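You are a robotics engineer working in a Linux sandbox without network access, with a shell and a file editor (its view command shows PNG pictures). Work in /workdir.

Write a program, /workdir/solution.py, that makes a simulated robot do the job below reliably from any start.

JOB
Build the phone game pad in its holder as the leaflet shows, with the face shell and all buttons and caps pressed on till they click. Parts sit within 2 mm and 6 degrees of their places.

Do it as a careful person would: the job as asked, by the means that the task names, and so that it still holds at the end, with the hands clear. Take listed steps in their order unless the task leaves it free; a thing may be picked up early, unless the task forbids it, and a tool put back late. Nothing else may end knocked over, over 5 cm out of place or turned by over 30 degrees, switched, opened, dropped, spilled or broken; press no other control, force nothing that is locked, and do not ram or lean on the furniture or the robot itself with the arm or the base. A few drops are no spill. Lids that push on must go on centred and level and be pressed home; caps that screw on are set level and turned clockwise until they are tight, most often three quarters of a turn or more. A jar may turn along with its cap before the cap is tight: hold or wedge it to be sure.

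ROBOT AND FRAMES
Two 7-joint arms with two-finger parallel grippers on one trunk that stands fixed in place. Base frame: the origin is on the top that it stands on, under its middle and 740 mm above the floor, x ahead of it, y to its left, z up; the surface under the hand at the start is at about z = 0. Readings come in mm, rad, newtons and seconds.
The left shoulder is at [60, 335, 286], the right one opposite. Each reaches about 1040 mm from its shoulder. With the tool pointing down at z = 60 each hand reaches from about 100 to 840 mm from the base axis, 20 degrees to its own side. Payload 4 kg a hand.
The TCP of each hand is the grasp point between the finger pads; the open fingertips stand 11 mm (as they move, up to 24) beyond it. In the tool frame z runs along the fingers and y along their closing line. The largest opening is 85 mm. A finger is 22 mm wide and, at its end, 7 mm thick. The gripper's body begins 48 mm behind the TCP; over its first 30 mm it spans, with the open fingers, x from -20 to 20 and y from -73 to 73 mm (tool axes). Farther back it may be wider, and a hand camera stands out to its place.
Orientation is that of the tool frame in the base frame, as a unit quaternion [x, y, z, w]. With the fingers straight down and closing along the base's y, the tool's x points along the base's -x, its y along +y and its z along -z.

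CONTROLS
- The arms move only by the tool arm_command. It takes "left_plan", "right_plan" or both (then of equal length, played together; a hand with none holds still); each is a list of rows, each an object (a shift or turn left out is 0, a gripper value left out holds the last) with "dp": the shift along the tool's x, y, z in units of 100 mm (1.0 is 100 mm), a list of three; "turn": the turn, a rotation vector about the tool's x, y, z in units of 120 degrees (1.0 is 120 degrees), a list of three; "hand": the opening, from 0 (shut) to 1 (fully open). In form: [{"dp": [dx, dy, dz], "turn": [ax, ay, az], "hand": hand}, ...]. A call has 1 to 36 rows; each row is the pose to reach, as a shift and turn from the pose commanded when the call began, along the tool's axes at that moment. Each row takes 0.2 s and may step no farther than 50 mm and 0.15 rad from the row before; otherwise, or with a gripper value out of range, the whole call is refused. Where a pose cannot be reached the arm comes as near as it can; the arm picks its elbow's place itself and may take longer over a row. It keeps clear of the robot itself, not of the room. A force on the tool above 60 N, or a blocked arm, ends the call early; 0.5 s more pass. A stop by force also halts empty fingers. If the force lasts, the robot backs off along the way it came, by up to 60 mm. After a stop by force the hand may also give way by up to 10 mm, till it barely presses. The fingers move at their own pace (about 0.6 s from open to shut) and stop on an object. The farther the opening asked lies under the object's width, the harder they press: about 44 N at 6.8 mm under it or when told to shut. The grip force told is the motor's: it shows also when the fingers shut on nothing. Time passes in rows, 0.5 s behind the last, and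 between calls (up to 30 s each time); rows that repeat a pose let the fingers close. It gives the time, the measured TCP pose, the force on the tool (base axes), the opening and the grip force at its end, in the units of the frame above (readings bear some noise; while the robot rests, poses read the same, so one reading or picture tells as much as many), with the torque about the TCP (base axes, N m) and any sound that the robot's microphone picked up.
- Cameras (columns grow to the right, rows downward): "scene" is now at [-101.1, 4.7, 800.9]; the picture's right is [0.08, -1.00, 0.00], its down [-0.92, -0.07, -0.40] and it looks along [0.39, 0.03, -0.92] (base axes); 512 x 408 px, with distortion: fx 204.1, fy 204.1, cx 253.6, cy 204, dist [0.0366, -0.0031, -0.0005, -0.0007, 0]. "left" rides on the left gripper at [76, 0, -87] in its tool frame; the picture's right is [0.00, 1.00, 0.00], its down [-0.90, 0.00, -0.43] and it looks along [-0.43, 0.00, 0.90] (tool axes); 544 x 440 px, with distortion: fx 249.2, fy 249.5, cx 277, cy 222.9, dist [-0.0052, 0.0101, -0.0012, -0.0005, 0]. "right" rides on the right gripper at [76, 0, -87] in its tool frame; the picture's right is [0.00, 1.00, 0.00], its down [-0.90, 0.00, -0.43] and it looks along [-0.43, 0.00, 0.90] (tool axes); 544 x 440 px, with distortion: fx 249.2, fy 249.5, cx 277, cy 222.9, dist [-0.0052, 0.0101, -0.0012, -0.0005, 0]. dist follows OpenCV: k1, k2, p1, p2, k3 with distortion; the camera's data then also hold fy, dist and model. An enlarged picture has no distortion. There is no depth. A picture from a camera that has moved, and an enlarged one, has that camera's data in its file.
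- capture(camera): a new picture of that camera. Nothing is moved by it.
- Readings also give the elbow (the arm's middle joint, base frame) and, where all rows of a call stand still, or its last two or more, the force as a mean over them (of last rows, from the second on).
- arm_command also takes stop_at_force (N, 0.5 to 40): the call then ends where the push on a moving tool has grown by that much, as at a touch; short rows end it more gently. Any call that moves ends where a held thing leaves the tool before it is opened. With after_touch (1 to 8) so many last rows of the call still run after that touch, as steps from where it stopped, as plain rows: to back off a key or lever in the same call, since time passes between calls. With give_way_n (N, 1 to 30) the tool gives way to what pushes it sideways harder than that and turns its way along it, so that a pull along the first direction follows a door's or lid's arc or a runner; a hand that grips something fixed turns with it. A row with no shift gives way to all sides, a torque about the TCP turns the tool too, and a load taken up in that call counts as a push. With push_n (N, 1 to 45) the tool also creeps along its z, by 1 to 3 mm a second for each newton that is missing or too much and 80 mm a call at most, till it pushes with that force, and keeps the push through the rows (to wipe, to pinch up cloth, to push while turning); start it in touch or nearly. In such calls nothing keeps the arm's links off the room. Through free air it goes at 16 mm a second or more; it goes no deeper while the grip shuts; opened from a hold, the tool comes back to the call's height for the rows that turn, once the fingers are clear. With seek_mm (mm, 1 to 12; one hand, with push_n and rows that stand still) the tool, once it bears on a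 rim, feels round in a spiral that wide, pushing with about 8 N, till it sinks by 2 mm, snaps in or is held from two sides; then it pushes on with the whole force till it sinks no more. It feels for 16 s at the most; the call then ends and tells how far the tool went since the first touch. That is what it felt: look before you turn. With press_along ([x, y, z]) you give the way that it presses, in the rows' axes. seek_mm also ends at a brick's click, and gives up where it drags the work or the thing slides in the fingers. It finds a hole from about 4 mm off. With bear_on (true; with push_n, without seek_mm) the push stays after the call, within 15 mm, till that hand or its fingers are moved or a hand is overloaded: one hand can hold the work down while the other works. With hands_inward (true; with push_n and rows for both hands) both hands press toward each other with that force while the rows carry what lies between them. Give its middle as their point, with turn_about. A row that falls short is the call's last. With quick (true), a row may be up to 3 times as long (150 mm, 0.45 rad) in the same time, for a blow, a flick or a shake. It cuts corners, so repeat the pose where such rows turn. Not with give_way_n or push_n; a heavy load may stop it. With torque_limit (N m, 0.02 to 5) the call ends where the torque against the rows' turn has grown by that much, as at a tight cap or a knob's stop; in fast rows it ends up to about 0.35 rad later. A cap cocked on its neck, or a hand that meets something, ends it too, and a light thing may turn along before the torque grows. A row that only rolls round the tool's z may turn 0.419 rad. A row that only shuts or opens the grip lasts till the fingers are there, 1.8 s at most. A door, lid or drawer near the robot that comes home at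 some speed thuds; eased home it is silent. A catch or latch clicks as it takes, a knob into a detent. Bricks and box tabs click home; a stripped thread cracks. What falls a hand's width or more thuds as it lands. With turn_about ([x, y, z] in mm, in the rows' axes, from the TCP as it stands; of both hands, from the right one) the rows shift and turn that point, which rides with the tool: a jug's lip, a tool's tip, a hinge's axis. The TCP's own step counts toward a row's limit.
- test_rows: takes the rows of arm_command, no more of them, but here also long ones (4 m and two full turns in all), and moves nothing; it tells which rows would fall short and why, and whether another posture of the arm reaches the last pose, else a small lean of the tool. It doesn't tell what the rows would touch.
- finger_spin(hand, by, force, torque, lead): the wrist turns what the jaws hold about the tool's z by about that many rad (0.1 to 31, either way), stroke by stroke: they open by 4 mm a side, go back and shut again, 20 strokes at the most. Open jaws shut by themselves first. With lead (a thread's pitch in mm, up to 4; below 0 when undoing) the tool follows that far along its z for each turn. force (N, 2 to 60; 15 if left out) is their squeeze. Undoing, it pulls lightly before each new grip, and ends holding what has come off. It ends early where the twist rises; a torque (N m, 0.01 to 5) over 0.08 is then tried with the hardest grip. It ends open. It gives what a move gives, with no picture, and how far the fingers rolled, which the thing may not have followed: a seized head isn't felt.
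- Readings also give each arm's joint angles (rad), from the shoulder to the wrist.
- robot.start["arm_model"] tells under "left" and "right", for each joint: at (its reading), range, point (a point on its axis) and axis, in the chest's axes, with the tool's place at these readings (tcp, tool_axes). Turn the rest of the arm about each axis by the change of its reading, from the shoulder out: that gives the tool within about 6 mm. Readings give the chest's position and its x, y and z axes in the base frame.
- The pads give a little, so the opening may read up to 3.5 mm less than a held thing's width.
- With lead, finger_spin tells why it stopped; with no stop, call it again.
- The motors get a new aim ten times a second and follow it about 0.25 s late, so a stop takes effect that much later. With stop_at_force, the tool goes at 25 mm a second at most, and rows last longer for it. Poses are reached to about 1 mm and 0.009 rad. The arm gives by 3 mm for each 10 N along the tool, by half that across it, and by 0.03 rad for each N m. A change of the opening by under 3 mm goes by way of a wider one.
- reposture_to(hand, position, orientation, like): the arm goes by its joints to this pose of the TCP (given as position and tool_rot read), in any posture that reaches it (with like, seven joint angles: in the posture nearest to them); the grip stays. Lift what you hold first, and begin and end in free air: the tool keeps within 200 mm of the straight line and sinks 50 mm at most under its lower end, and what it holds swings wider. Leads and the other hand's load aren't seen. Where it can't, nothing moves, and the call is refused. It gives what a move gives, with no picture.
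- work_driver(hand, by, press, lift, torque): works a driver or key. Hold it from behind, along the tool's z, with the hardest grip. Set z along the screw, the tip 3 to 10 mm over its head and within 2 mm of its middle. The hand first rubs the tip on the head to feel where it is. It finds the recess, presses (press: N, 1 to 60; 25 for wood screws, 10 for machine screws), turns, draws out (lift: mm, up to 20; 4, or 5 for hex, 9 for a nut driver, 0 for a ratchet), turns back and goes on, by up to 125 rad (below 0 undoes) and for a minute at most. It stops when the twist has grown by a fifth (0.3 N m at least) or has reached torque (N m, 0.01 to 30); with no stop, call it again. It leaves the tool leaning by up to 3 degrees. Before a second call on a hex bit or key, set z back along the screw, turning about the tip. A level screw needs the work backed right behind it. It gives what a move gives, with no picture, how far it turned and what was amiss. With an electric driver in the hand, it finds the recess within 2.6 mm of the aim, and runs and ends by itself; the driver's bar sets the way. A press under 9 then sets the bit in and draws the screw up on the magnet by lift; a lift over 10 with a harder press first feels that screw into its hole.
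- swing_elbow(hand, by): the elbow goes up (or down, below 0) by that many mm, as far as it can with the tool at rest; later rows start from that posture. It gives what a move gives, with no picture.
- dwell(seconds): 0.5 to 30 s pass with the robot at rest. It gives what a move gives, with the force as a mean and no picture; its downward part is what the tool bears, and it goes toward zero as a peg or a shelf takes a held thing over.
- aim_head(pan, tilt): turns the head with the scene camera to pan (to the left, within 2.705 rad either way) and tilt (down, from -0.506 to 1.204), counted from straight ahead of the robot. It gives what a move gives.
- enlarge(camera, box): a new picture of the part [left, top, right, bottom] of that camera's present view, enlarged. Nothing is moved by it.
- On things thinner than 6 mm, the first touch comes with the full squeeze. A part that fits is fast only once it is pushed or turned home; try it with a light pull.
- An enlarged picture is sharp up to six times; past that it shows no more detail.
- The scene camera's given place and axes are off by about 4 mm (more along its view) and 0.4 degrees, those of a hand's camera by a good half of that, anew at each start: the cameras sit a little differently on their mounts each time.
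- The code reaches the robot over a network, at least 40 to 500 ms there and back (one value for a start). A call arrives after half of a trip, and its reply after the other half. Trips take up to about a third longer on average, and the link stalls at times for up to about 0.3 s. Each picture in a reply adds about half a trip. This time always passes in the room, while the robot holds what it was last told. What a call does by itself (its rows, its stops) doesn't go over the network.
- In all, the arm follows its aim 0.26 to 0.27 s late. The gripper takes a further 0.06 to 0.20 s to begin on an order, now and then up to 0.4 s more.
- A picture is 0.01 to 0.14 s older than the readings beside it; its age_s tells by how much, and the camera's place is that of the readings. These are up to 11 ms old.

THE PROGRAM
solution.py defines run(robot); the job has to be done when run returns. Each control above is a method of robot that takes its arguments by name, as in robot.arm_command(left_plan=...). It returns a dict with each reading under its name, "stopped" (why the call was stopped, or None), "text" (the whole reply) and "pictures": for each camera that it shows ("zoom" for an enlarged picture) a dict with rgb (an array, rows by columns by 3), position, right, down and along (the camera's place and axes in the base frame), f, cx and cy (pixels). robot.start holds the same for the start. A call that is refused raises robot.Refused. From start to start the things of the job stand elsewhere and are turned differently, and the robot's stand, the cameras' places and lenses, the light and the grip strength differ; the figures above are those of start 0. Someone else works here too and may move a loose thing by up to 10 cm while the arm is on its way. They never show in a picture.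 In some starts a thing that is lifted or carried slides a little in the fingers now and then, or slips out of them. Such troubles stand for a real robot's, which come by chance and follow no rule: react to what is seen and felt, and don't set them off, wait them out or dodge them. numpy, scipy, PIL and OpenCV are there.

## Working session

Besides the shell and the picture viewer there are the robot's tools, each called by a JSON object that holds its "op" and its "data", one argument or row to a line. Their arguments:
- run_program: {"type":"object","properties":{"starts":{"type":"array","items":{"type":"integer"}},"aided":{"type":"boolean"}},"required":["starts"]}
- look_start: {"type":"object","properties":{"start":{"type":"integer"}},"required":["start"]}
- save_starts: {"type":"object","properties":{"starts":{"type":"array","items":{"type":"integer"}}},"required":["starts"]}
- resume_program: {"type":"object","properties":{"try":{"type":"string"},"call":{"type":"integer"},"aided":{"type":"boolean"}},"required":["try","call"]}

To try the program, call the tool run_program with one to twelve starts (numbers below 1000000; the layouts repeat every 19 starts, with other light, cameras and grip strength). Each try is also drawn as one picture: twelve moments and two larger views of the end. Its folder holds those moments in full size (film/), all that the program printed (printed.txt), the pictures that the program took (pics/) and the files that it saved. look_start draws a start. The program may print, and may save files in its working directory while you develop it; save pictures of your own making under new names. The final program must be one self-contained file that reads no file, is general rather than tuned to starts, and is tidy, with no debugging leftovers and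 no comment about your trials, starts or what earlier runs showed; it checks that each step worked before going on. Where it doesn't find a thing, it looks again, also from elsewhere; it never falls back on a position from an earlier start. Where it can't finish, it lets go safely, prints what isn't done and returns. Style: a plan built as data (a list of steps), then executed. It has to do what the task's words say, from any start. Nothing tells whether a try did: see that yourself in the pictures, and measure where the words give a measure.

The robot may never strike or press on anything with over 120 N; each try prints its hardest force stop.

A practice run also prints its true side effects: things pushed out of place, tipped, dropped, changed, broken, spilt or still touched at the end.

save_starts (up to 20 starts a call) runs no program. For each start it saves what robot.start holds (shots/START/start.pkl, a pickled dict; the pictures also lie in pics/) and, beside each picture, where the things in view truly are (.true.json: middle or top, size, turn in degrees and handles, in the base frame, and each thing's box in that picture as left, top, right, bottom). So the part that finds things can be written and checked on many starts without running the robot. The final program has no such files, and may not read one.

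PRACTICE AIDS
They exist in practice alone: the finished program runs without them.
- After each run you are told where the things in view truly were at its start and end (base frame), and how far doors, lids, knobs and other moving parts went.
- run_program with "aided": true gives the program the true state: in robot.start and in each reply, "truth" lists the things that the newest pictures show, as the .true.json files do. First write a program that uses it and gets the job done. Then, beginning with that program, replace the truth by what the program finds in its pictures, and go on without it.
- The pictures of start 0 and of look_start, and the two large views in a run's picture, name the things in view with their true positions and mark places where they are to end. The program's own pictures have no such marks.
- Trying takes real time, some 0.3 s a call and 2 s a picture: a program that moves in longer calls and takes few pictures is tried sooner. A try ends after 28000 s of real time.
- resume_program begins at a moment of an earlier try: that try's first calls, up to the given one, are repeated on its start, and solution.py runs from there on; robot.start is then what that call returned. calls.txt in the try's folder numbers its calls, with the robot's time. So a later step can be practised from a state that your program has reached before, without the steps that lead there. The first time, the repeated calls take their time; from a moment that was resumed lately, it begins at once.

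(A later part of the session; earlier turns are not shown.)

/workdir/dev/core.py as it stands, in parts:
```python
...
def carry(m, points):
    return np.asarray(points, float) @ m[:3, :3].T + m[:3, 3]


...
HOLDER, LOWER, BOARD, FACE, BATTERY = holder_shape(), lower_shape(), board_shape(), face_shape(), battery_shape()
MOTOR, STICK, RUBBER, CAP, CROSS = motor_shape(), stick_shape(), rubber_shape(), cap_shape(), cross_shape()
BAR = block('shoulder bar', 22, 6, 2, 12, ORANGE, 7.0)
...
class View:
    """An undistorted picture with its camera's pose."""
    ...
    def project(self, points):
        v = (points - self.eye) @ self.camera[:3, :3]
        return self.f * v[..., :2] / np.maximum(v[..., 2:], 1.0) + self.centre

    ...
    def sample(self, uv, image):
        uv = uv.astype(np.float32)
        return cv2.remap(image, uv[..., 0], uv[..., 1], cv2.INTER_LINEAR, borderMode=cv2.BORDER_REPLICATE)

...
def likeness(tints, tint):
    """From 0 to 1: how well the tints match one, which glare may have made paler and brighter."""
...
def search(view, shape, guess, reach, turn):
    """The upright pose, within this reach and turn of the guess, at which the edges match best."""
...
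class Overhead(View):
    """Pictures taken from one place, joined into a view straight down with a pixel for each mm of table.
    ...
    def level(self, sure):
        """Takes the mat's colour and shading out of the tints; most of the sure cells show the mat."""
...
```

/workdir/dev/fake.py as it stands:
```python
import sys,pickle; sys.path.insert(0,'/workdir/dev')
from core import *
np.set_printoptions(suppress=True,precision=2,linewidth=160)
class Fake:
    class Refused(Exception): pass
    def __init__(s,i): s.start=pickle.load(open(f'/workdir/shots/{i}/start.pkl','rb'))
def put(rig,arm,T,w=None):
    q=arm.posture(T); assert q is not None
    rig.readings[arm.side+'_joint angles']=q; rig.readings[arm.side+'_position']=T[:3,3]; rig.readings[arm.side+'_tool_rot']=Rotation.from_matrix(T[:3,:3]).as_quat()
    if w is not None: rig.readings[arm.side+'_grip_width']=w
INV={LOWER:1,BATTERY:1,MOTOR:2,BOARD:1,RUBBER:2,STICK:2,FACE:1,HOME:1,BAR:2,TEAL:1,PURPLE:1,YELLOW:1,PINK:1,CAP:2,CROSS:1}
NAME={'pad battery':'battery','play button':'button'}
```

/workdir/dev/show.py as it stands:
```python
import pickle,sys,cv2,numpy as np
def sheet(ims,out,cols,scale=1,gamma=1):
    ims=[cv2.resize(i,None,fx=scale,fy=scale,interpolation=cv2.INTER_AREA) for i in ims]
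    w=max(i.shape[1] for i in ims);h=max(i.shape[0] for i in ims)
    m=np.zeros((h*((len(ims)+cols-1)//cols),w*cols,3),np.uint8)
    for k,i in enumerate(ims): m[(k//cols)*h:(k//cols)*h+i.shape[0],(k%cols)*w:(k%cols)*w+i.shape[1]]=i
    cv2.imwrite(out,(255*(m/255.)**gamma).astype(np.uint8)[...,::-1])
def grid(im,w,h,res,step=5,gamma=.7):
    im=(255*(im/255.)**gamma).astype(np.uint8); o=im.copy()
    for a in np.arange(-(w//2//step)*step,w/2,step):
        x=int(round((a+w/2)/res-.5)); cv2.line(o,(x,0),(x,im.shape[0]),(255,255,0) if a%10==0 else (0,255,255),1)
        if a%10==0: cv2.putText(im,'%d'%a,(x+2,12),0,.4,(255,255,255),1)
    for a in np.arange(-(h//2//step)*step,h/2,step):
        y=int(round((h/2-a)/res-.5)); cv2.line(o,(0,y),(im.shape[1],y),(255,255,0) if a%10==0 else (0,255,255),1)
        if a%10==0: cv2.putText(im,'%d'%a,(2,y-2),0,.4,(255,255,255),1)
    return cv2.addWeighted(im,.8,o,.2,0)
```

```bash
                there = self.reaches(arm, [drawn_back(seat @ hold, 40), seat @ hold], solids[:len(self.table.tall)] + solids[-1:])
                for turn in like_turns(shape) if there is not None else ():
                    tool = thing.place @ pose(yaw=turn) @ hold
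                    bearing = np.arctan2(*(tool[:2, 3] - arm.base)[::-1])
                    roll = -arm.outward * wrap(yaw_of(tool) - bearing)
                    effort = abs(roll - there[6]) + 0.5 * abs(roll - arm.joints[6]) + 0.3 * abs(roll)
                    reach = norm(tool[:2, 3] - arm.base) + norm(seat[:2, 3] - arm.base)
                    idle = np.abs(arm.joints - arm.parked).max() < 0.05
                    options.append((2 * cost + 0.5 * effort + reach / 400 + 1.5 * idle, arm, hold, turn, solids))
        return self.first_fit(thing, [(c, Grip(a, h, width, 0, t), s) for c, a, h, t, s in options], banned)

    def any_grip(self, thing, banned):
        """The best grip with which an arm can lift the thing at all, with the hand leaning if need be."""
        shape, options = thing.shape, []
        tip = shape.tip if thing.place[2, 3] > 5 or shape is BOARD else 1.5
        shifts = (0, -20, 20, -40, 40) if shape.large else (0, -6, 6)
        for arm in self.rig.arms:
            solids = self.obstacles(arm, thing)
            for k, (turn, width) in enumerate(shape.spans if shape.period else shape.spans[:1]):
                for extra, shift, tilt in product({*like_turns(shape).round(4), round(PI, 4)}, shifts,
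                                                  np.radians([0, -15, 15, -25, 25, -35, 35, -42, 42, -50, 50])):
                    cost = k + abs(shift) / max(shifts) + 6 * abs(tilt) + norm(thing.place[:2, 3] - arm.base) / 400
                    options.append((cost, Grip(arm, hold_at(turn + extra, shift, tip, width, tilt), width, 0, 0.0), solids))
        return self.first_fit(thing, options, banned)

    def first_fit(self, thing, options, banned):
        """The cheapest of the options that has room, given as cost, grip and obstacles; or None."""
        best = (np.inf, None)
        for cost, grip, solids in sorted(options, key=lambda o: o[0]):
            if cost >= best[0]:
                break
            tool = self.tool_at(thing, grip)
            if not grip.arm.may_reach(tool) or any(a is grip.arm and np.abs(t - tool)[:3, :3].max() < 0.2
                                                    and apart(t, tool) < 10 for a, t in banned):
                continue
            for spare, extra in ((10, 0), (5, 1.5)):
                room = self.approach_room(tool, grip.width, grip.width + spare, solids)
                total = cost + extra + max(0, 4 - room)
                if room > 1 and total < best[0] and self.reaches(grip.arm, [drawn_back(tool), tool], solids) is not None:
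                    best = (total, grip._replace(opening=grip.width + spare))
        return best[1]

    @staticmethod
    def tool_at(thing, grip):
        """The tool's pose for a grip, with the fingertips clear of the table."""
        tool = thing.place @ pose(yaw=grip.turn) @ grip.hold
        lowest = carry(tool, hand_model(round(grip.width)).fingers)[:, 2].min()
        return pose(z=max(0, 0.4 - lowest)) @ tool

    def free_place(self, thing, grip, step):
        """A place on the mat to set a held thing down, from where it can be taken to its seat."""
        arm, table, shape = grip.arm, self.table, thing.shape
        taken = np.uint8(table.mat & ~table.unseen)
        for solid in table.solids(thing):
            cells = (np.array([ASIDE, AHEAD]) - solid.corners[:, 1::-1]) / 2
            cv2.fillConvexPoly(taken, cv2.convexHull(np.int32(cells)), 0)
        room = 2 * cv2.distanceTransform(taken, cv2.DIST_L2, 3)
        seat = table.holder @ self.seat(step)
        finishers = [a for a in self.rig.arms if 250 < norm(seat[:2, 3] - a.base) < 700] or self.rig.arms
        solids, options = self.obstacles(arm, thing), []
        for i, j in np.argwhere(room[::8, ::8] > shape.radius + 16) * 8:
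            spot = np.array([CELL_X[i, j], CELL_Y[i, j]])
            if norm(spot) > 190 and any(280 < norm(spot - a.base) < 650 for a in finishers):
                cost = norm(spot - seat[:2, 3]) + 0.5 * norm(spot - arm.tool[:2, 3]) - 5 * min(room[i, j] - shape.radius, 50)
                options += [(cost + 40 * abs(yaw), pose(*spot, 0, yaw_of(arm.tool @ inv(grip.hold)) + yaw))
                            for yaw in np.arange(-5, 7) * PI / 6]
        for _, place in sorted(options, key=lambda o: o[0]):
            tool = self.tool_at(Thing(shape, place), grip._replace(turn=0.0))
            if (arm.may_reach(tool) and self.approach_room(tool, grip.width, grip.width + 8, solids) > 5
                    and self.reaches(arm, [drawn_back(tool), tool], solids) is not None):
                return place
        raise Trouble('there is no free place for the %s' % shape.name)

    def viewpoint(self, arm, point, height, yaws, aside=0.0):
        """A pose of the tool, at about this height, from which its camera sees the point; or None."""
        solids = self.obstacles(arm)
        for z, slant, yaw in product((height, height + 70, height + 140), (0.25, 0.0, 0.5), yaws):
            tool = pose(*point[:2], z, yaw) @ pose(slant * (z + 87) - 76, aside) @ DOWN
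            if self.hand_room(tool, WIDEST, solids, 20) < 15:
                continue
            joints = self.reaches(arm, [tool], solids)
            if joints is not None:
                sight = arm.sight(tool)
                sight.blockers += self.table.tall + solids[len(self.table.solids()):] + arm.solids(joints)[1:3]
                if sight.shows(np.array([point])).all():
                    return tool
        return None

    def route(self, arm, target, load=None, but=None):
        """The postures by which the arm gets to a pose, with the points of a load in the tool's frame."""
        start, goal = arm.joints, arm.posture(target)
        if goal is None:
            raise Trouble('the %s arm cannot get there' % arm.side)
        solids, width = self.obstacles(arm, but), arm.width

        def room(joints):
            tool = arm.forward(joints)[0]
            points = carry(tool, hand_model(round(width)).fingers[::7] if load is None else load)
            return min(self.hand_room(tool, width, solids, 15), self.arm_room(arm, joints, solids) + 10,
                       clearance(points, solids, 15), points[:, 2].min() - 5)

        def clear(a, b):
            count = int(np.abs(b - a)[:6].max() / 0.04 + abs(b - a)[6] / 0.2) + 3
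            least = min(room(a), room(b), 13) - 2
            return all(room(q) > least for q in np.linspace(a, b, count)[1:-1])

        if clear(start, goal):
            return [goal]
        stations = []
        level = max(arm.tool[2, 3], target[2, 3])
        for radius, z in product((270, 350, 450, 580), (level, level + 50, level + 130, 400)):
            joints = arm.posture(pose(arm.base[0] + radius, arm.base[1], z) @ DOWN)
            if joints is not None:
                for share in (0, 0.5, 1):
                    station = joints.copy()
                    station[[0, 6]] = (start + share * (goal - start))[[0, 6]]
                    stations.append(station)
        stations = [q for q in stations if room(q) > 12]
        routes = [[q] for q in stations] + [[p, q] for p, q in product(stations, stations)
                                             if p[0] == start[0] and q[0] == goal[0] and p[1] == q[1]]
        routes.sort(key=lambda r: norm(np.diff([start, *r, goal], axis=0)[:, :6]).sum())
        for via in routes:
            if all(clear(a, b) for a, b in zip([start, *via], [*via, goal])):
                return [*via, goal]
        raise Trouble('the %s arm finds no way there' % arm.side)

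    def waiting_posture(self, arm):
        """A posture high up and as far out to the arm's own side as the walls allow."""
        for bearing in arm.outward * np.radians([60, 45, 30, 15]):
            tool = pose(*arm.base, 330, bearing) @ pose(x=290) @ DOWN
            if self.hand_room(tool, WIDEST, self.table.tall, 30) > 25:
                return arm.posture(tool)
        return arm.parked


E
cat > src/g_work.py <<'E'
# ---------------------------------------------------------------- doing the job

class Worker:
    """Carries the plan out."""

    def __init__(self, robot):
        self.rig = Rig(robot)
        self.head = np.eye(4)
        self.table = self.planner = None
        self.held = None
        self.banned = []

    # -- getting about

    def travel(self, arm, target):
        """Takes the tool to a pose by a clear route, with the other arm out of the way."""
        self.park(self.rig.other(arm))
        self.drive(arm, target)

    def drive(self, arm, target):
        thing, load = None, None
        if self.held and self.held[1].arm is arm:
            thing, grip = self.held
            load = carry(inv(grip.hold), thing.shape.body.corners)
        route = self.planner.route(arm, target, load, thing)
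        for joints in route[:-1]:
            arm.swing(joints, arm.forward(joints)[0])
        if np.abs(route[-1] - arm.joints).max() > 0.01:
            arm.swing(route[-1], target)

    def park(self, arm):
        if np.abs(arm.joints - arm.parked).max() > 0.05:
            self.drive(arm, arm.forward(arm.parked)[0])

    # -- looking round

    def head_pictures(self):
        """The table in enlarged pictures of the head camera."""
        self.rig.call('aim_head', pan=0.0, tilt=1.1)
        lens = View(self.rig.call('capture', camera='scene')['pictures']['scene'])
        cells = [spots(rounded(290, 335, 0, x, y), 0) for x in (620, 350, 80) for y in range(-660, 661, 330)]
        return [self.rig.enlarge('scene', lens, cell) for cell in cells]

    def overhead(self, views):
        return Overhead(views, MAST + [s for arm in self.rig.arms for s in arm.solids(arm.joints)])

    def set_up(self):
        """Finds the fixed things, calibrates the cameras on the holder and looks for the parts."""
        for arm in self.rig.arms:
            target = pose(arm.base[0] + 270, arm.base[1], 430) @ DOWN
            arm.parked = arm.posture(target)
            arm.swing(arm.parked, target)
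        pictures = self.head_pictures()
        hiding = MAST + [s for arm in self.rig.arms for s in arm.solids(arm.joints)]
        self.table = Table(Overhead([View(p) for p in pictures], hiding))
        self.planner = Planner(self.rig, self.table)
        for arm in self.rig.arms:
            arm.parked = self.planner.waiting_posture(arm)
        for arm in self.rig.arms[::-1]:
            self.calibrate(arm)
        holder = self.rig.arms[0].holder
        middle = max((View(p) for p in pictures), key=lambda v: v.shows(carry(holder, HOLDER.edges[:, :3])).sum())
        whole = Overhead([View(p) for p in pictures], hiding)
        whole.told = whole.camera = middle.told @ inv(middle.told) @ whole.told
        turned, _, rest = calibrate([whole], HOLDER, holder, np.zeros(6))
        self.head = inv(middle.told) @ whole.told @ turned @ inv(whole.told) @ middle.told
        log('head', untwist(self.head) * [1, 1, 1, 1e3, 1e3, 1e3], rest)  #D
        views = [View(p, self.head) for p in pictures]
        self.table = self.planner.table = Table(Overhead(views, hiding))
        self.table.holder = holder
        self.table.find_parts(Overhead(views, hiding))
        log('missing', [s.name for s in self.table.missing()])  #D
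        self.explore(list(self.table.missing()))
        for t in self.table.loose:  #D
            log(t.shape.name, t.place[:3, 3].round(), np.degrees(yaw_of(t.place)).round())  #D

    def calibrate(self, arm):
        """Finds how the hand's camera sits on its mount, and where this arm has the holder."""
        holder, views = self.table.holder, []
        bearing = np.arctan2(*(holder[:2, 3] - arm.base)[::-1])
        for roll, height, aside in ((-2.0, 190, 50), (-0.7, 90, -30), (0.6, 150, 60), (1.9, 110, -40)):
            yaws = bearing + roll + np.array([0, 0.3, -0.3, 0.6, -0.6])
            tool = self.planner.viewpoint(arm, holder[:3, 3] + [0, 0, 12], height, yaws, aside)
            if tool is not None:
                self.travel(arm, tool)
                views.append(arm.look(carry(holder, spots(rounded(215, 125), 12))))
        if len(views) < 3:
            raise Trouble('the %s hand cannot look at the holder' % arm.side)
        arm.correction, arm.holder, rest = calibrate(views, HOLDER, holder, (20, 20, 0, 0, 0, 0.1))
        log(arm.side, 'calibrated', untwist(arm.correction) * [1, 1, 1, 1e3, 1e3, 1e3], arm.holder[:2, 3], np.degrees(yaw_of(arm.holder)), rest)  #D
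        if rest > 0.4:
            raise Trouble('the %s camera does not agree with itself' % arm.side)
        self.table.holder = arm.holder

    def look_round(self, point):
        """Looks for missing parts round a point of the table, with a hand's camera."""
        for arm in sorted(self.rig.arms, key=lambda a: norm(point[:2] - a.base)):
            bearing = np.arctan2(*(point[:2] - arm.base)[::-1])
            tool = self.planner.viewpoint(arm, point, 190, bearing + np.array([0, 0.8, -0.8, 1.6, -1.6, 2.4, -2.4]))
            if tool is not None:
                self.travel(arm, tool)
                self.table.find_parts(self.overhead([arm.look(spots(circle(150, *point[:2]), 0))]))
                return

    def explore(self, shapes):
        """Looks into the places not yet seen until none of these shapes is missing."""
        table = self.table
        table.unseen &= ~footprints(table.fixed() + [arm.solids(arm.parked)[0] for arm in self.rig.arms], 8)
        while any(table.missing()[shape] for shape in shapes):
            open_cells = ndimage.binary_erosion(table.unseen, iterations=3)
            if not open_cells.any():
                return
            weight = cv2.GaussianBlur(np.float32(open_cells), (0, 0), 25) * open_cells * (1.2 - CELL_X / AHEAD)
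            cell = np.unravel_index(weight.argmax(), weight.shape)
            point = np.array([CELL_X[cell], CELL_Y[cell], 5.0])
            log('explore', point, [s.name for s in table.missing()])  #D
            self.look_round(point)
            table.unseen &= np.hypot(CELL_X - point[0], CELL_Y - point[1]) > 35

    def survey(self):
        """Forgets where the loose parts lay and looks for them all again."""
        for arm in self.rig.arms:
            self.park(arm)
        views = [View(p, self.head) for p in self.head_pictures()]
        self.table.loose, self.table.unseen = [], self.table.mat.copy()
        self.table.find_parts(self.overhead(views))

    def find(self, shape):
        """The known things of a shape, after looking for them if there are none."""
        for search_more in (lambda: None, lambda: self.explore([shape]), self.survey, lambda: self.explore([shape])):
            search_more()
            things = [t for t in self.table.loose if t.shape is shape]
            if things:
                return things
        raise Trouble('no %s is to be found' % shape.name)

    def inspect(self, arm, thing):
        """Measures a loose thing from close by; tells whether it is there."""
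        shape = thing.shape
        view = arm.look(carry(thing.place, shape.body.corners * [1 + 12 / shape.radius, 1 + 12 / shape.radius, 1]))
        guesses = [pose(*thing.place[:2, 3], z, yaw_of(thing.place)) for z in {0.0, shape.rest}]
        try:
            place, share = max((recognise(view, shape, g, 12, 0.2) for g in guesses), key=lambda f: f[1])
        except Trouble:
            return False
        log('inspect', len(RECORD) - 1, shape.name, place[:3, 3], np.degrees(yaw_of(place)), 'moved', apart(place, thing.place), 'share', share)  #D
        if share > 0.45:
            thing.place = place
        return share > 0.45

    # -- handling

    def choose(self, step):
        """The thing to take next and the grip; also tells whether that grip serves for the seat."""
        things = sorted(self.find(step.shape), key=lambda t: apart(t.place, self.table.holder))
        for thing in things:
            grip = self.planner.direct_grip(thing, step, self.banned)
            if grip:
                return thing, grip, True
        for thing in things:
            grip = self.planner.any_grip(thing, self.banned)
            if grip:
                return thing, grip, False
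        raise Trouble('no hand can get at the %s' % step.shape.name)

    def approach(self, step):
        """Brings a hand over a part for the step, and measures the part from there."""
        thing, grip, direct = self.choose(step)
        for _ in range(6):
            hover = drawn_back(self.planner.tool_at(thing, grip))
            log('grip', grip.arm.side, 'direct' if direct else 'relay', hover[:3, 3], np.degrees(yaw_of(hover)), 'opening', grip.opening, 'hold', untwist(grip.hold @ DOWN))  #D
            self.travel(grip.arm, hover)
            grip.arm.open_to(min(WIDEST, grip.width + 30) if thing.shape.large else grip.opening)
            before = thing.place
            if not self.inspect(grip.arm, thing):
                self.table.loose.remove(thing)
                self.table.mistaken = self.table.mistaken[-3:] + [thing]
                self.look_round(before[:3, 3] * [1, 1, 0] + [0, 0, 5])
            elif apart(before, thing.place) < 6 and np.abs(untwist(inv(before) @ thing.place))[5] < 0.3:
                tool = self.planner.tool_at(thing, grip)
                if self.planner.approach_room(tool, grip.width, grip.opening, self.planner.obstacles(grip.arm, thing)) > 0.5:
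                    return thing, grip, direct
            thing, grip, direct = self.choose(step)
        raise Trouble('the %s does not stay where it is seen' % step.shape.name)

    def pick(self, thing, grip):
        """Takes a thing that has just been measured, and lifts it."""
        arm, tool = grip.arm, self.planner.tool_at(thing, grip)
        self.banned.append((arm, tool))
        arm.move(drawn_back(tool, 22), width=grip.opening)
        arm.settle(drawn_back(tool, 22))
        touched = arm.feel(drawn_back(tool, 3), 4, 4)
        if not touched:
            arm.settle(drawn_back(tool, 3), 0.3)
            arm.feel(tool, 4, 1.5)
        log('at grip', untwist(inv(tool) @ arm.tool) * [1, 1, 1, 57, 57, 57], arm.read('ft_force'))  #D
        if touched or norm(arm.tool[:3, 3] - tool[:3, 3]) > 1.5:
            raise Trouble('something is in the way of the fingers')
        arm.open_to(grip.width - 5)
        log('shut', arm.width, arm.read('finger_force'), arm.read('ft_force'), untwist(inv(tool) @ arm.tool) * [1, 1, 1, 57, 57, 57])  #D
        if not grip.width - 4 < arm.width < grip.width + 1.5:
            raise Trouble('the fingers did not get the %s' % thing.shape.name)
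        place = thing.place @ pose(yaw=grip.turn)
        shift = untwist(inv(arm.tool) @ place @ grip.hold)
        grip = grip._replace(hold=grip.hold @ pose(-shift[0], 0, -shift[2]), turn=0.0)
        self.held = thing, grip
        self.banned.pop()
        arm.move(drawn_back(arm.tool, 12), 6)
        arm.move(drawn_back(tool))
        self.in_hand()  #D

    def in_hand(self):
        """How the held thing has shifted in the fingers, in the tool's frame."""
        thing, grip = self.held
        place = grip.arm.tool @ inv(grip.hold)
        view = grip.arm.look(carry(place, thing.shape.body.corners * [1.3, 1.3, 1.3]))
        seen, share = fit(view, thing.shape, place, (1, 1, 0, 0, 0, 0.03), (2, 1.2, 0.8, 0.5, 0.4))
        shift = untwist(inv(grip.arm.tool) @ seen @ grip.hold)
        log('in hand', len(RECORD) - 1, shift * [1, 1, 1, 57, 57, 57], 'share', share, 'width', grip.arm.width)  #D
        RECORD[-1] += (thing.shape.name, place)  #D
        return shift

    def let_go(self, spare):
        thing, grip = self.held
        grip.arm.open_to(grip.width + spare)
        self.held = None

    def set_down(self, step):
        """Sets the held thing down on a free part of the mat."""
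        thing, grip = self.held
        arm, place = grip.arm, self.planner.free_place(thing, grip, step)
        tool = place @ grip.hold
        log('set down', place[:3, 3])  #D
        self.travel(arm, drawn_back(tool))
        arm.move(pose(z=14) @ tool)
        arm.feel(pose(z=-4) @ tool, 2.5, 2)
        thing.place = pose(*(arm.tool @ inv(grip.hold))[:2, 3], 0, yaw_of(place))
        self.let_go(8)
        arm.move(drawn_back(tool))

    def insert(self, step):
        """Puts the held thing in its seat."""
        thing, grip = self.held
        arm, place = grip.arm, self.planner.seat(step)
        tool = arm.holder @ place @ grip.hold
        self.travel(arm, drawn_back(tool, 40))
        self.in_hand()
        arm.settle(drawn_back(tool, step.depth + 2))
        log('over seat', untwist(inv(tool) @ arm.tool) * [1, 1, 1, 57, 57, 57])  #D
        touched = arm.feel(drawn_back(tool, step.let_go or -3), 4, 1.5)
        log('in seat', touched, untwist(inv(tool) @ arm.tool) * [1, 1, 1, 57, 57, 57], arm.read('ft_force'))  #D
        self.let_go(3)
        self.table.loose.remove(thing)
        self.table.built.append(Thing(step.shape, place))
        arm.move(drawn_back(arm.tool, 10), 5)
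        arm.move(drawn_back(tool, 40))
        if step.clicks:
            self.press(arm, step, place, tool)
        arm.open_to(WIDEST if step.shape.large else 40)
        view = arm.look(carry(arm.holder @ place, step.shape.body.corners * [1 + 14 / step.shape.radius] * 1))
        seen, share = fit(view, step.shape, arm.holder @ place, UPRIGHT, (2, 1.2, 0.8, 0.5, 0.4))
        log('placed', len(RECORD) - 1, untwist(inv(arm.holder @ place) @ seen) * [1, 1, 1, 57, 57, 57], share)  #D
        RECORD[-1] += (step.shape.name, arm.holder @ place)  #D
        if step.shape.large and share > 0.45 and apart(seen, arm.holder @ place) < 1.5:
            self.table.built[-1].place = inv(arm.holder) @ seen

    def press(self, arm, step, place, tool):
        """Presses a part home with the shut fingers."""
        arm.open_to(0)
        top = arm.holder @ place @ pose(z=step.shape.height + fingertip(0))
        top = pose(*top[:3, 3], yaw_of(tool)) @ DOWN
        arm.settle(drawn_back(top, 8), 0.4)
        for force in (3, 5, 8, 10):
            arm.feel(arm.tool @ pose(z=14), force, 1)
            log('press', force, untwist(inv(top) @ arm.tool)[:3], arm.read('ft_force'))  #D
        arm.move(drawn_back(tool, 40))

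    def build(self, step):
        """Does one step of the plan."""
        while True:
            thing, grip, direct = self.approach(step)
            self.pick(thing, grip)
            if direct:
                return self.insert(step)
            self.set_down(step)


def run(robot):
    worker = Worker(robot)
    try:  #D
        worker.set_up()
        for step in PLAN:
            print('---', step.shape.name, worker.rig.readings['clock'])
            worker.build(step)
        for arm in worker.rig.arms:
            worker.park(arm)
    finally:  #D
        import pickle  #D
        pickle.dump(RECORD, open('record.pkl', 'wb'))  #D
E
python3 - <<'E'
s=open('/workdir/src/d_robot.py').read()
s=s.replace('''    def posture(self, target):
        """The joint angles that reach a pose with the elbow up, or None."""
        out = carry(target, [0, 0, -310]) - [*self.base, self.pivots[1, 2]]
        if not 235 < norm(out) < 725:
            return None
        bearing = np.arctan2(out[1], out[0])
''','''    def may_reach(self, target):
        """Whether the wrist would be neither too near the shoulder nor too far from it."""
        return 235 < norm(carry(target, [0, 0, -310]) - [*self.base, self.pivots[1, 2]]) < 725

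    def bearing(self, point):
        """The direction in which a point lies from the arm's base."""
        return np.arctan2(point[1] - self.base[1], point[0] - self.base[0])

    def posture(self, target):
        """The joint angles that reach a pose with the elbow up, or None."""
        if not self.may_reach(target):
            return None
        bearing = self.bearing(carry(target, [0, 0, -310]))
''')
open('/workdir/src/d_robot.py','w').write(s)
s=open('/workdir/src/f_plan.py').read()
s=s.replace('''                    bearing = np.arctan2(*(tool[:2, 3] - arm.base)[::-1])
                    roll = -arm.outward * wrap(yaw_of(tool) - bearing)''','''                    roll = -arm.outward * wrap(yaw_of(tool) - arm.bearing(tool[:, 3]))''')
s=s.replace('''        taken = np.uint8(table.mat & ~table.unseen)
        for solid in table.solids(thing):
            cells = (np.array([ASIDE, AHEAD]) - solid.corners[:, 1::-1]) / 2
            cv2.fillConvexPoly(taken, cv2.convexHull(np.int32(cells)), 0)
        room = 2 * cv2.distanceTransform(taken, cv2.DIST_L2, 3)
''','''        free = table.mat & ~table.unseen & ~footprints(table.solids(thing), 0)
        room = 2 * cv2.distanceTransform(np.uint8(free), cv2.DIST_L2, 3)
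''')
open('/workdir/src/f_plan.py','w').write(s)
s=open('/workdir/src/e_table.py').read()
s=s.replace('''class Table:''','''def footprints(solids, margin):
    """The cells of the table that lie under these solids or within the margin."""
    mask = np.zeros(CELL_X.shape, np.uint8)
    for solid in solids:
        cells = ((ASIDE, AHEAD) - solid.corners[:, 1::-1]) / 2
        cv2.fillConvexPoly(mask, cv2.convexHull(np.int32(cells)), 1)
    return cv2.dilate(mask, np.ones((margin + 1, margin + 1))) > 0


class Table:''')
s=s.replace('''        return self.tall + self.stands + pad + [s.at(self.holder) for s in [HOLDER.body] + HOLDER.solids]

    def solids(self, but=None):
        return self.fixed() + [thing''','''        return self.tall + pad + [s.at(self.holder) for s in [HOLDER.body] + HOLDER.solids]

    def solids(self, but=None):
        return self.fixed() + self.stands + [thing''')
s=s.replace("view.cover(self.fixed()[:len(self.tall)] + self.fixed()[len(self.tall) + len(self.stands):], 2)","view.cover(self.fixed(), 2)")
open('/workdir/src/e_table.py','w').write(s)
s=open('/workdir/src/g_work.py').read()
s=s.replace("bearing = np.arctan2(*(holder[:2, 3] - arm.base)[::-1])","bearing = arm.bearing(holder[:, 3])").replace("bearing = np.arctan2(*(point[:2] - arm.base)[::-1])","bearing = arm.bearing(point)")
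s=s.replace('''        middle = max((View(p) for p in pictures), key=lambda v: v.shows(carry(holder, HOLDER.edges[:, :3])).sum())
        whole = Overhead([View(p) for p in pictures], hiding)
        whole.told = whole.camera = middle.told @ inv(middle.told) @ whole.told
        turned, _, rest = calibrate([whole], HOLDER, holder, np.zeros(6))
        self.head = inv(middle.told) @ whole.told @ turned @ inv(whole.told) @ middle.told
''','''        self.head, _, rest = calibrate([View(close)], HOLDER, holder, np.zeros(6))
''')
s=s.replace('''        self.planner = Planner(self.rig, self.table)
''','''        close = self.rig.enlarge('scene', self.lens, carry(self.table.holder, spots(rounded(230, 140), 12)))
        self.planner = Planner(self.rig, self.table)
''')
s=s.replace("        lens = View(self.rig.call('capture'","        self.lens = View(self.rig.call('capture'").replace("self.rig.enlarge('scene', lens, cell)","self.rig.enlarge('scene', self.lens, cell)")
s=s.replace("step.shape.body.corners * [1 + 14 / step.shape.radius] * 1","step.shape.body.corners * (1 + 14 / step.shape.radius)")
open('/workdir/src/g_work.py','w').write(s)
E
cat > build.sh <<'E'
#!/bin/bash
# build.sh [final]: dev/core.py always has the #D lines; solution.py has them unless "final"
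cd /workdir; cat src/[a-y]_*.py > dev/core.py
if [ "$1" = final ]; then grep -v '#D$' dev/core.py | python3 -c "
import sys,re
s=sys.stdin.read(); s=re.sub(r'\n{4,}','\n\n\n',s); print(s.rstrip())" > solution.py
else cp dev/core.py solution.py; fi
E
./build.sh
cat > dev/t_plan.py <<'E'
from fake import *
import core,time
def world(i):
    d=pickle.load(open(f'data/survey{i}.pkl','rb')); rig=Rig(Fake(i))
    put(rig,rig.arms[0],pose(330,260,430,np.radians(-15))@DOWN); put(rig,rig.arms[1],pose(330,-330,430,0)@DOWN)
    body=MAST+[s for a in rig.arms for s in a.solids(a.joints)]
    sc=dict(d['scene']); K=np.array([[sc['f'],0,sc['cx']],[0,sc['f'],sc['cy']],[0,0,1]]); sc['rgb']=cv2.undistort(sc['rgb'],K,sc['dist'])
    V=[View(sc)]+[View(p) for p in d['tiles']]
    T=Table(Overhead(V,body)); core.DEBUG.clear(); T.find_parts(Overhead(V,body)); n1=len(T.loose)
    for k in (0,4):
        if T.missing(): T.find_parts(Overhead([View(p) for p in d['hand'][k:k+4]],body))
    lf=T.tall[-1].corners
    print(i,'mat',CELL_X[T.mat].max(),CELL_Y[T.mat].min()-T.holder[1,3].round(),CELL_Y[T.mat].max()-T.holder[1,3].round(),'holder',T.holder[:2,3].round(),np.degrees(yaw_of(T.holder)).round(1),'leaf',norm(lf[0]-lf[4]).round(),n1,len(T.loose),[s.name for s in T.missing()])
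    errs=[]
    for t in d['truth'].values():
        m=[x for x in T.loose if NAME.get(t['name'],t['name']) in x.shape.name and norm(x.place[:2,3]-t['centre'][:2])<20]
        P=pose(*t['centre'][:2],t['foot_top_z'][0],np.radians(t['yaw']))
        if not m:
            print('   MISSED',t['name'],t['centre']); sh=[s for s in INV if s.name==NAME.get(t['name'],t['name'])]
            if sh: T.loose.append(Thing(sh[0],P))
            continue
        x=m[0]; e=abs(np.degrees(wrap(yaw_of(x.place)-np.radians(t['yaw']),x.shape.period))) if x.shape.period else 0
        errs.append(x.place[:2,3]-t['centre'][:2]); x.place=P; x.ok=1
        if e>8 and x.shape is not LOWER: print('   yaw',t['name'],round(e))
    off=np.median(errs,0)
    for x in T.loose:
        if not hasattr(x,'ok') and 'button' in x.shape.name: x.place=pose(*-off)@x.place
    T.holder=pose(*-off)@T.holder; T.tall[-1]=T.tall[-1].at(pose(*-off)); T.stands=[]; T.note_stands()
    acc=[x for x in core.DEBUG if x[0]>.38 and not x[3] and x[4]>0]; rej=[x for x in core.DEBUG if not x[3] and (x[0]<=.38 or x[4]<=0)]
    print('   low',[('%.2f'%x[0],x[1]) for x in sorted(acc,key=lambda x:x[0])[:2]],'rej',[('%.2f'%x[0],x[1],x[2].round()) for x in sorted(rej,key=lambda x:-x[0])[:2]])
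    return T.mat,T.tall,T.holder,T.stands,[(x.shape.name,x.place) for x in T.loose],T.unseen
if __name__=='__main__':
    for i in map(int,sys.argv[1:] or range(19)): pickle.dump(world(i),open(f'data/world{i}.pkl','wb'))
E
(python3 dev/t_plan.py 0 1 2 3 4 5 6 7 8 9 > tmp/o1 2>&1 &  python3 dev/t_plan.py 10 11 12 13 14 15 16 17 18 > tmp/o2 2>&1; wait); cat tmp/o1 tmp/o2 | sed 's/array//g'
```

```text
0 mat 755.5 -599.5 604.5 holder [305.  45.] -90.0 leaf 430.0 19 20 []
   low [('0.47', 'rumble motor'), ('0.54', 'rumble motor')] rej [('0.27', 'contact rubber', ([464., 552.])), ('0.16', 'rumble motor', ([ 738., -210.]))]
1 mat 705.5 -597.5 594.5 holder [257.  39.] -90.0 leaf 426.0 19 20 []
   low [('0.44', 'rumble motor'), ('0.48', 'direction cross')] rej [('0.25', 'contact rubber', ([416.,   8.])), ('0.12', 'circuit board', ([  83., -233.]))]
2 mat 747.5 -605.5 604.5 holder [303. 145.] -90.0 leaf 432.0 19 20 []
   low [('0.44', 'rumble motor'), ('0.47', 'rumble motor')] rej [('0.28', 'contact rubber', ([409., 209.])), ('0.13', 'circuit board', ([  61., -239.]))]
3 mat 751.5 -602.5 601.5 holder [307. -14.] -90.0 leaf 430.0 20 20 []
   low [('0.45', 'rumble motor'), ('0.46', 'rumble motor')] rej [('0.32', 'contact rubber', ([182.,  19.])), ('0.10', 'circuit board', ([  77., -223.]))]
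4 mat 745.5 -605.5 600.5 holder [ 301. -171.] -90.0 leaf 430.0 17 20 []
   low [('0.47', 'rumble motor'), ('0.49', 'rumble motor')] rej [('0.65', 'shoulder bar', ([ 455., -360.])), ('0.37', 'thumb cap', ([-50., 251.]))]
5 mat 759.5 -600.5 595.5 holder [311.  38.] -90.0 leaf 430.0 18 20 []
   yaw home button 9
   MISSED shoulder bar [102.0, -394.0, 6.0]
   low [('0.39', 'rumble motor'), ('0.45', 'rumble motor')] rej [('0.28', 'contact rubber', ([199., 386.])), ('0.07', 'circuit board', ([  72., -201.]))]
6 mat 747.5 -601.5 596.5 holder [301. -59.] -90.0 leaf 430.0 20 20 []
   low [('0.46', 'rumble motor'), ('0.48', 'rumble motor')] rej [('0.30', 'contact rubber', ([315., 250.])), ('0.17', 'circuit board', ([-29., 465.]))]
7 mat 739.5 -598.5 593.5 holder [297.  88.] -90.0 leaf 426.0 18 20 []
   low [('0.51', 'rumble motor'), ('0.55', 'lower shell')] rej [('0.23', 'contact rubber', ([459., -31.])), ('0.14', 'circuit board', ([-79., 417.]))]
8 mat 699.5 -600.5 595.5 holder [256.  82.] -90.0 leaf 426.0 20 20 []
   low [('0.42', 'rumble motor'), ('0.54', 'rumble motor')] rej [('0.31', 'contact rubber', ([257., 289.])), ('0.11', 'circuit board', ([  32., -224.]))]
9 mat 733.5 -594.5 593.5 holder [ 297. -164.] -90.0 leaf 427.0 17 20 []
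   low [('0.48', 'rumble motor'), ('0.48', 'rumble motor')] rej [('0.29', 'contact rubber', ([278.,  10.])), ('0.19', 'stick module', ([ 505., -331.]))]
10 mat 757.5 -603.5 596.5 holder [315.  37.] -92.3 leaf 430.0 20 20 []
   low [('0.41', 'rumble motor'), ('0.53', 'rumble motor')] rej [('0.30', 'contact rubber', ([234., 205.])), ('0.13', 'stick module', ([155., 380.]))]
11 mat 741.5 -597.5 596.5 holder [299. 141.] -90.0 leaf 426.0 19 20 []
   low [('0.42', 'rumble motor'), ('0.49', 'rumble motor')] rej [('0.25', 'contact rubber', ([227., 371.])), ('0.22', 'stick module', ([532., 333.]))]
12 mat 747.5 -601.5 596.5 holder [303.  37.] -90.0 leaf 428.0 20 20 []
   low [('0.47', 'rumble motor'), ('0.48', 'rumble motor')] rej [('0.26', 'contact rubber', ([408., -73.])), ('0.13', 'circuit board', ([-29., 558.]))]
13 mat 751.5 -599.5 486.5 holder [307.  47.] -90.0 leaf 430.0 20 20 []
   low [('0.49', 'rumble motor'), ('0.54', 'battery')] rej [('0.27', 'contact rubber', ([142., 336.])), ('0.10', 'circuit board', ([386., 478.]))]
14 mat 753.5 -595.5 596.5 holder [309. -61.] -90.0 leaf 426.0 20 20 []
   low [('0.44', 'rumble motor'), ('0.55', 'rumble motor')] rej [('0.26', 'contact rubber', ([193., 283.])), ('0.13', 'circuit board', ([323., 501.]))]
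15 mat 747.5 -597.5 592.5 holder [303. -61.] -90.0 leaf 426.0 20 20 []
   low [('0.42', 'rumble motor'), ('0.47', 'lower shell')] rej [('0.26', 'contact rubber', ([459.,  18.])), ('0.09', 'circuit board', ([232., 292.]))]
16 mat 689.5 -605.5 598.5 holder [244. 185.] -90.0 leaf 428.0 17 19 ['rumble motor']
   MISSED rumble motor [572.0, 451.0, 5.0]
   low [('0.44', 'rumble motor'), ('0.59', 'lower shell')] rej [('0.31', 'rumble motor', ([399., 605.])), ('0.09', 'circuit board', ([  69., -225.]))]
17 mat 745.5 -596.5 597.5 holder [303.  34.] -90.0 leaf 426.0 20 20 []
   yaw home button 9
   low [('0.43', 'rumble motor'), ('0.48', 'rumble motor')] rej [('0.28', 'contact rubber', ([286., 461.])), ('0.16', 'circuit board', ([ 25., 600.]))]
18 mat 733.5 -596.5 589.5 holder [291.  34.] -90.0 leaf 422.0 19 20 []
   MISSED lower shell [519.0, 534.0, 9.0]
   low [('0.47', 'rumble motor'), ('0.56', 'rumble motor')] rej [('0.30', 'contact rubber', ([219., 416.])), ('0.16', 'circuit board', ([-80., 592.]))]
```

```bash
cd /workdir; cat > dev/t_fp.py <<'E'
from fake import *
from show import sheet
import core
ims=[]
for i,sh in ((5,BAR),(18,LOWER),(13,MOTOR),(5,MOTOR),(10,MOTOR)):
    d=pickle.load(open(f'data/survey{i}.pkl','rb')); W=pickle.load(open(f'data/world{i}.pkl','rb'))
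    v=Overhead([View(p) for p in d['tiles']],[]); v.level(W[0])
    for n,P in W[4]:
        if n==sh.name:
            Q,e=search(v,sh,P,20,.3)
            print(i,n,P[:2,3],'edges %.2f'%e,[ (np.median(likeness(v.sample((v.project(carry(Q,p))[None]-.5)/2,v.tints),t)).round(2),np.median(v.sample((v.project(carry(Q,p))[None]-.5)/2,v.tints)[0],0)) for t,p in sh.patches])
            u=v.project(P[:3,3]).astype(int); r=120 if sh.large else 40
            ims.append(cv2.resize(np.pad(v.rgb,((r,r),(r,r),(0,0)))[u[1]:u[1]+2*r,u[0]:u[0]+2*r],(240,240)))
sheet(ims,'tmp/a.png',6,gamma=.7)
E
python3 dev/t_fp.py | sed 's/np.float32//g;s/array//g;s/, dtype=float32//g'
```

```text
5 shoulder bar [204. -77.] edges 0.83 [((0.99), ([ 0.03,  0.55, -0.53]))]
5 shoulder bar [202.46 -84.78] edges 0.81 [((0.99), ([ 0.02,  0.55, -0.53]))]
5 shoulder bar [ 102. -394.] edges 0.23 [((0.0), ([-0.14, -0.04,  0.16]))]
18 lower shell [497.08 524.72] edges 0.60 [((0.96), ([-0.12,  0.08,  0.12]))]
18 lower shell [519. 534.] edges 0.57 [((0.95), ([-0.13,  0.08,  0.12]))]
13 rumble motor [621. 350.] edges 0.76 [((0.76), ([-0.76,  0.11,  0.08])), ((0.31), ([-0.12,  0.28, -0.65]))]
13 rumble motor [303. 334.] edges 0.69 [((0.86), ([-0.71,  0.11,  0.08])), ((0.09), ([-0.37,  0.3 , -0.75]))]
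5 rumble motor [420. 547.] edges 0.73 [((0.63), ([-0.81,  0.1 ,  0.07])), ((0.11), ([-0.29,  0.3 , -0.69]))]
5 rumble motor [410. 359.] edges 0.75 [((0.53), ([-0.83,  0.11,  0.08])), ((0.06), ([-0.35,  0.29, -0.64]))]
10 rumble motor [275. 184.] edges 0.70 [((0.72), ([-0.72,  0.09,  0.06])), ((0.42), ([-0.2 ,  0.29, -0.72]))]
10 rumble motor [219. 295.] edges 0.65 [((0.68), ([-0.78,  0.11,  0.07])), ((0.02), ([-0.45,  0.34, -0.77]))]
```

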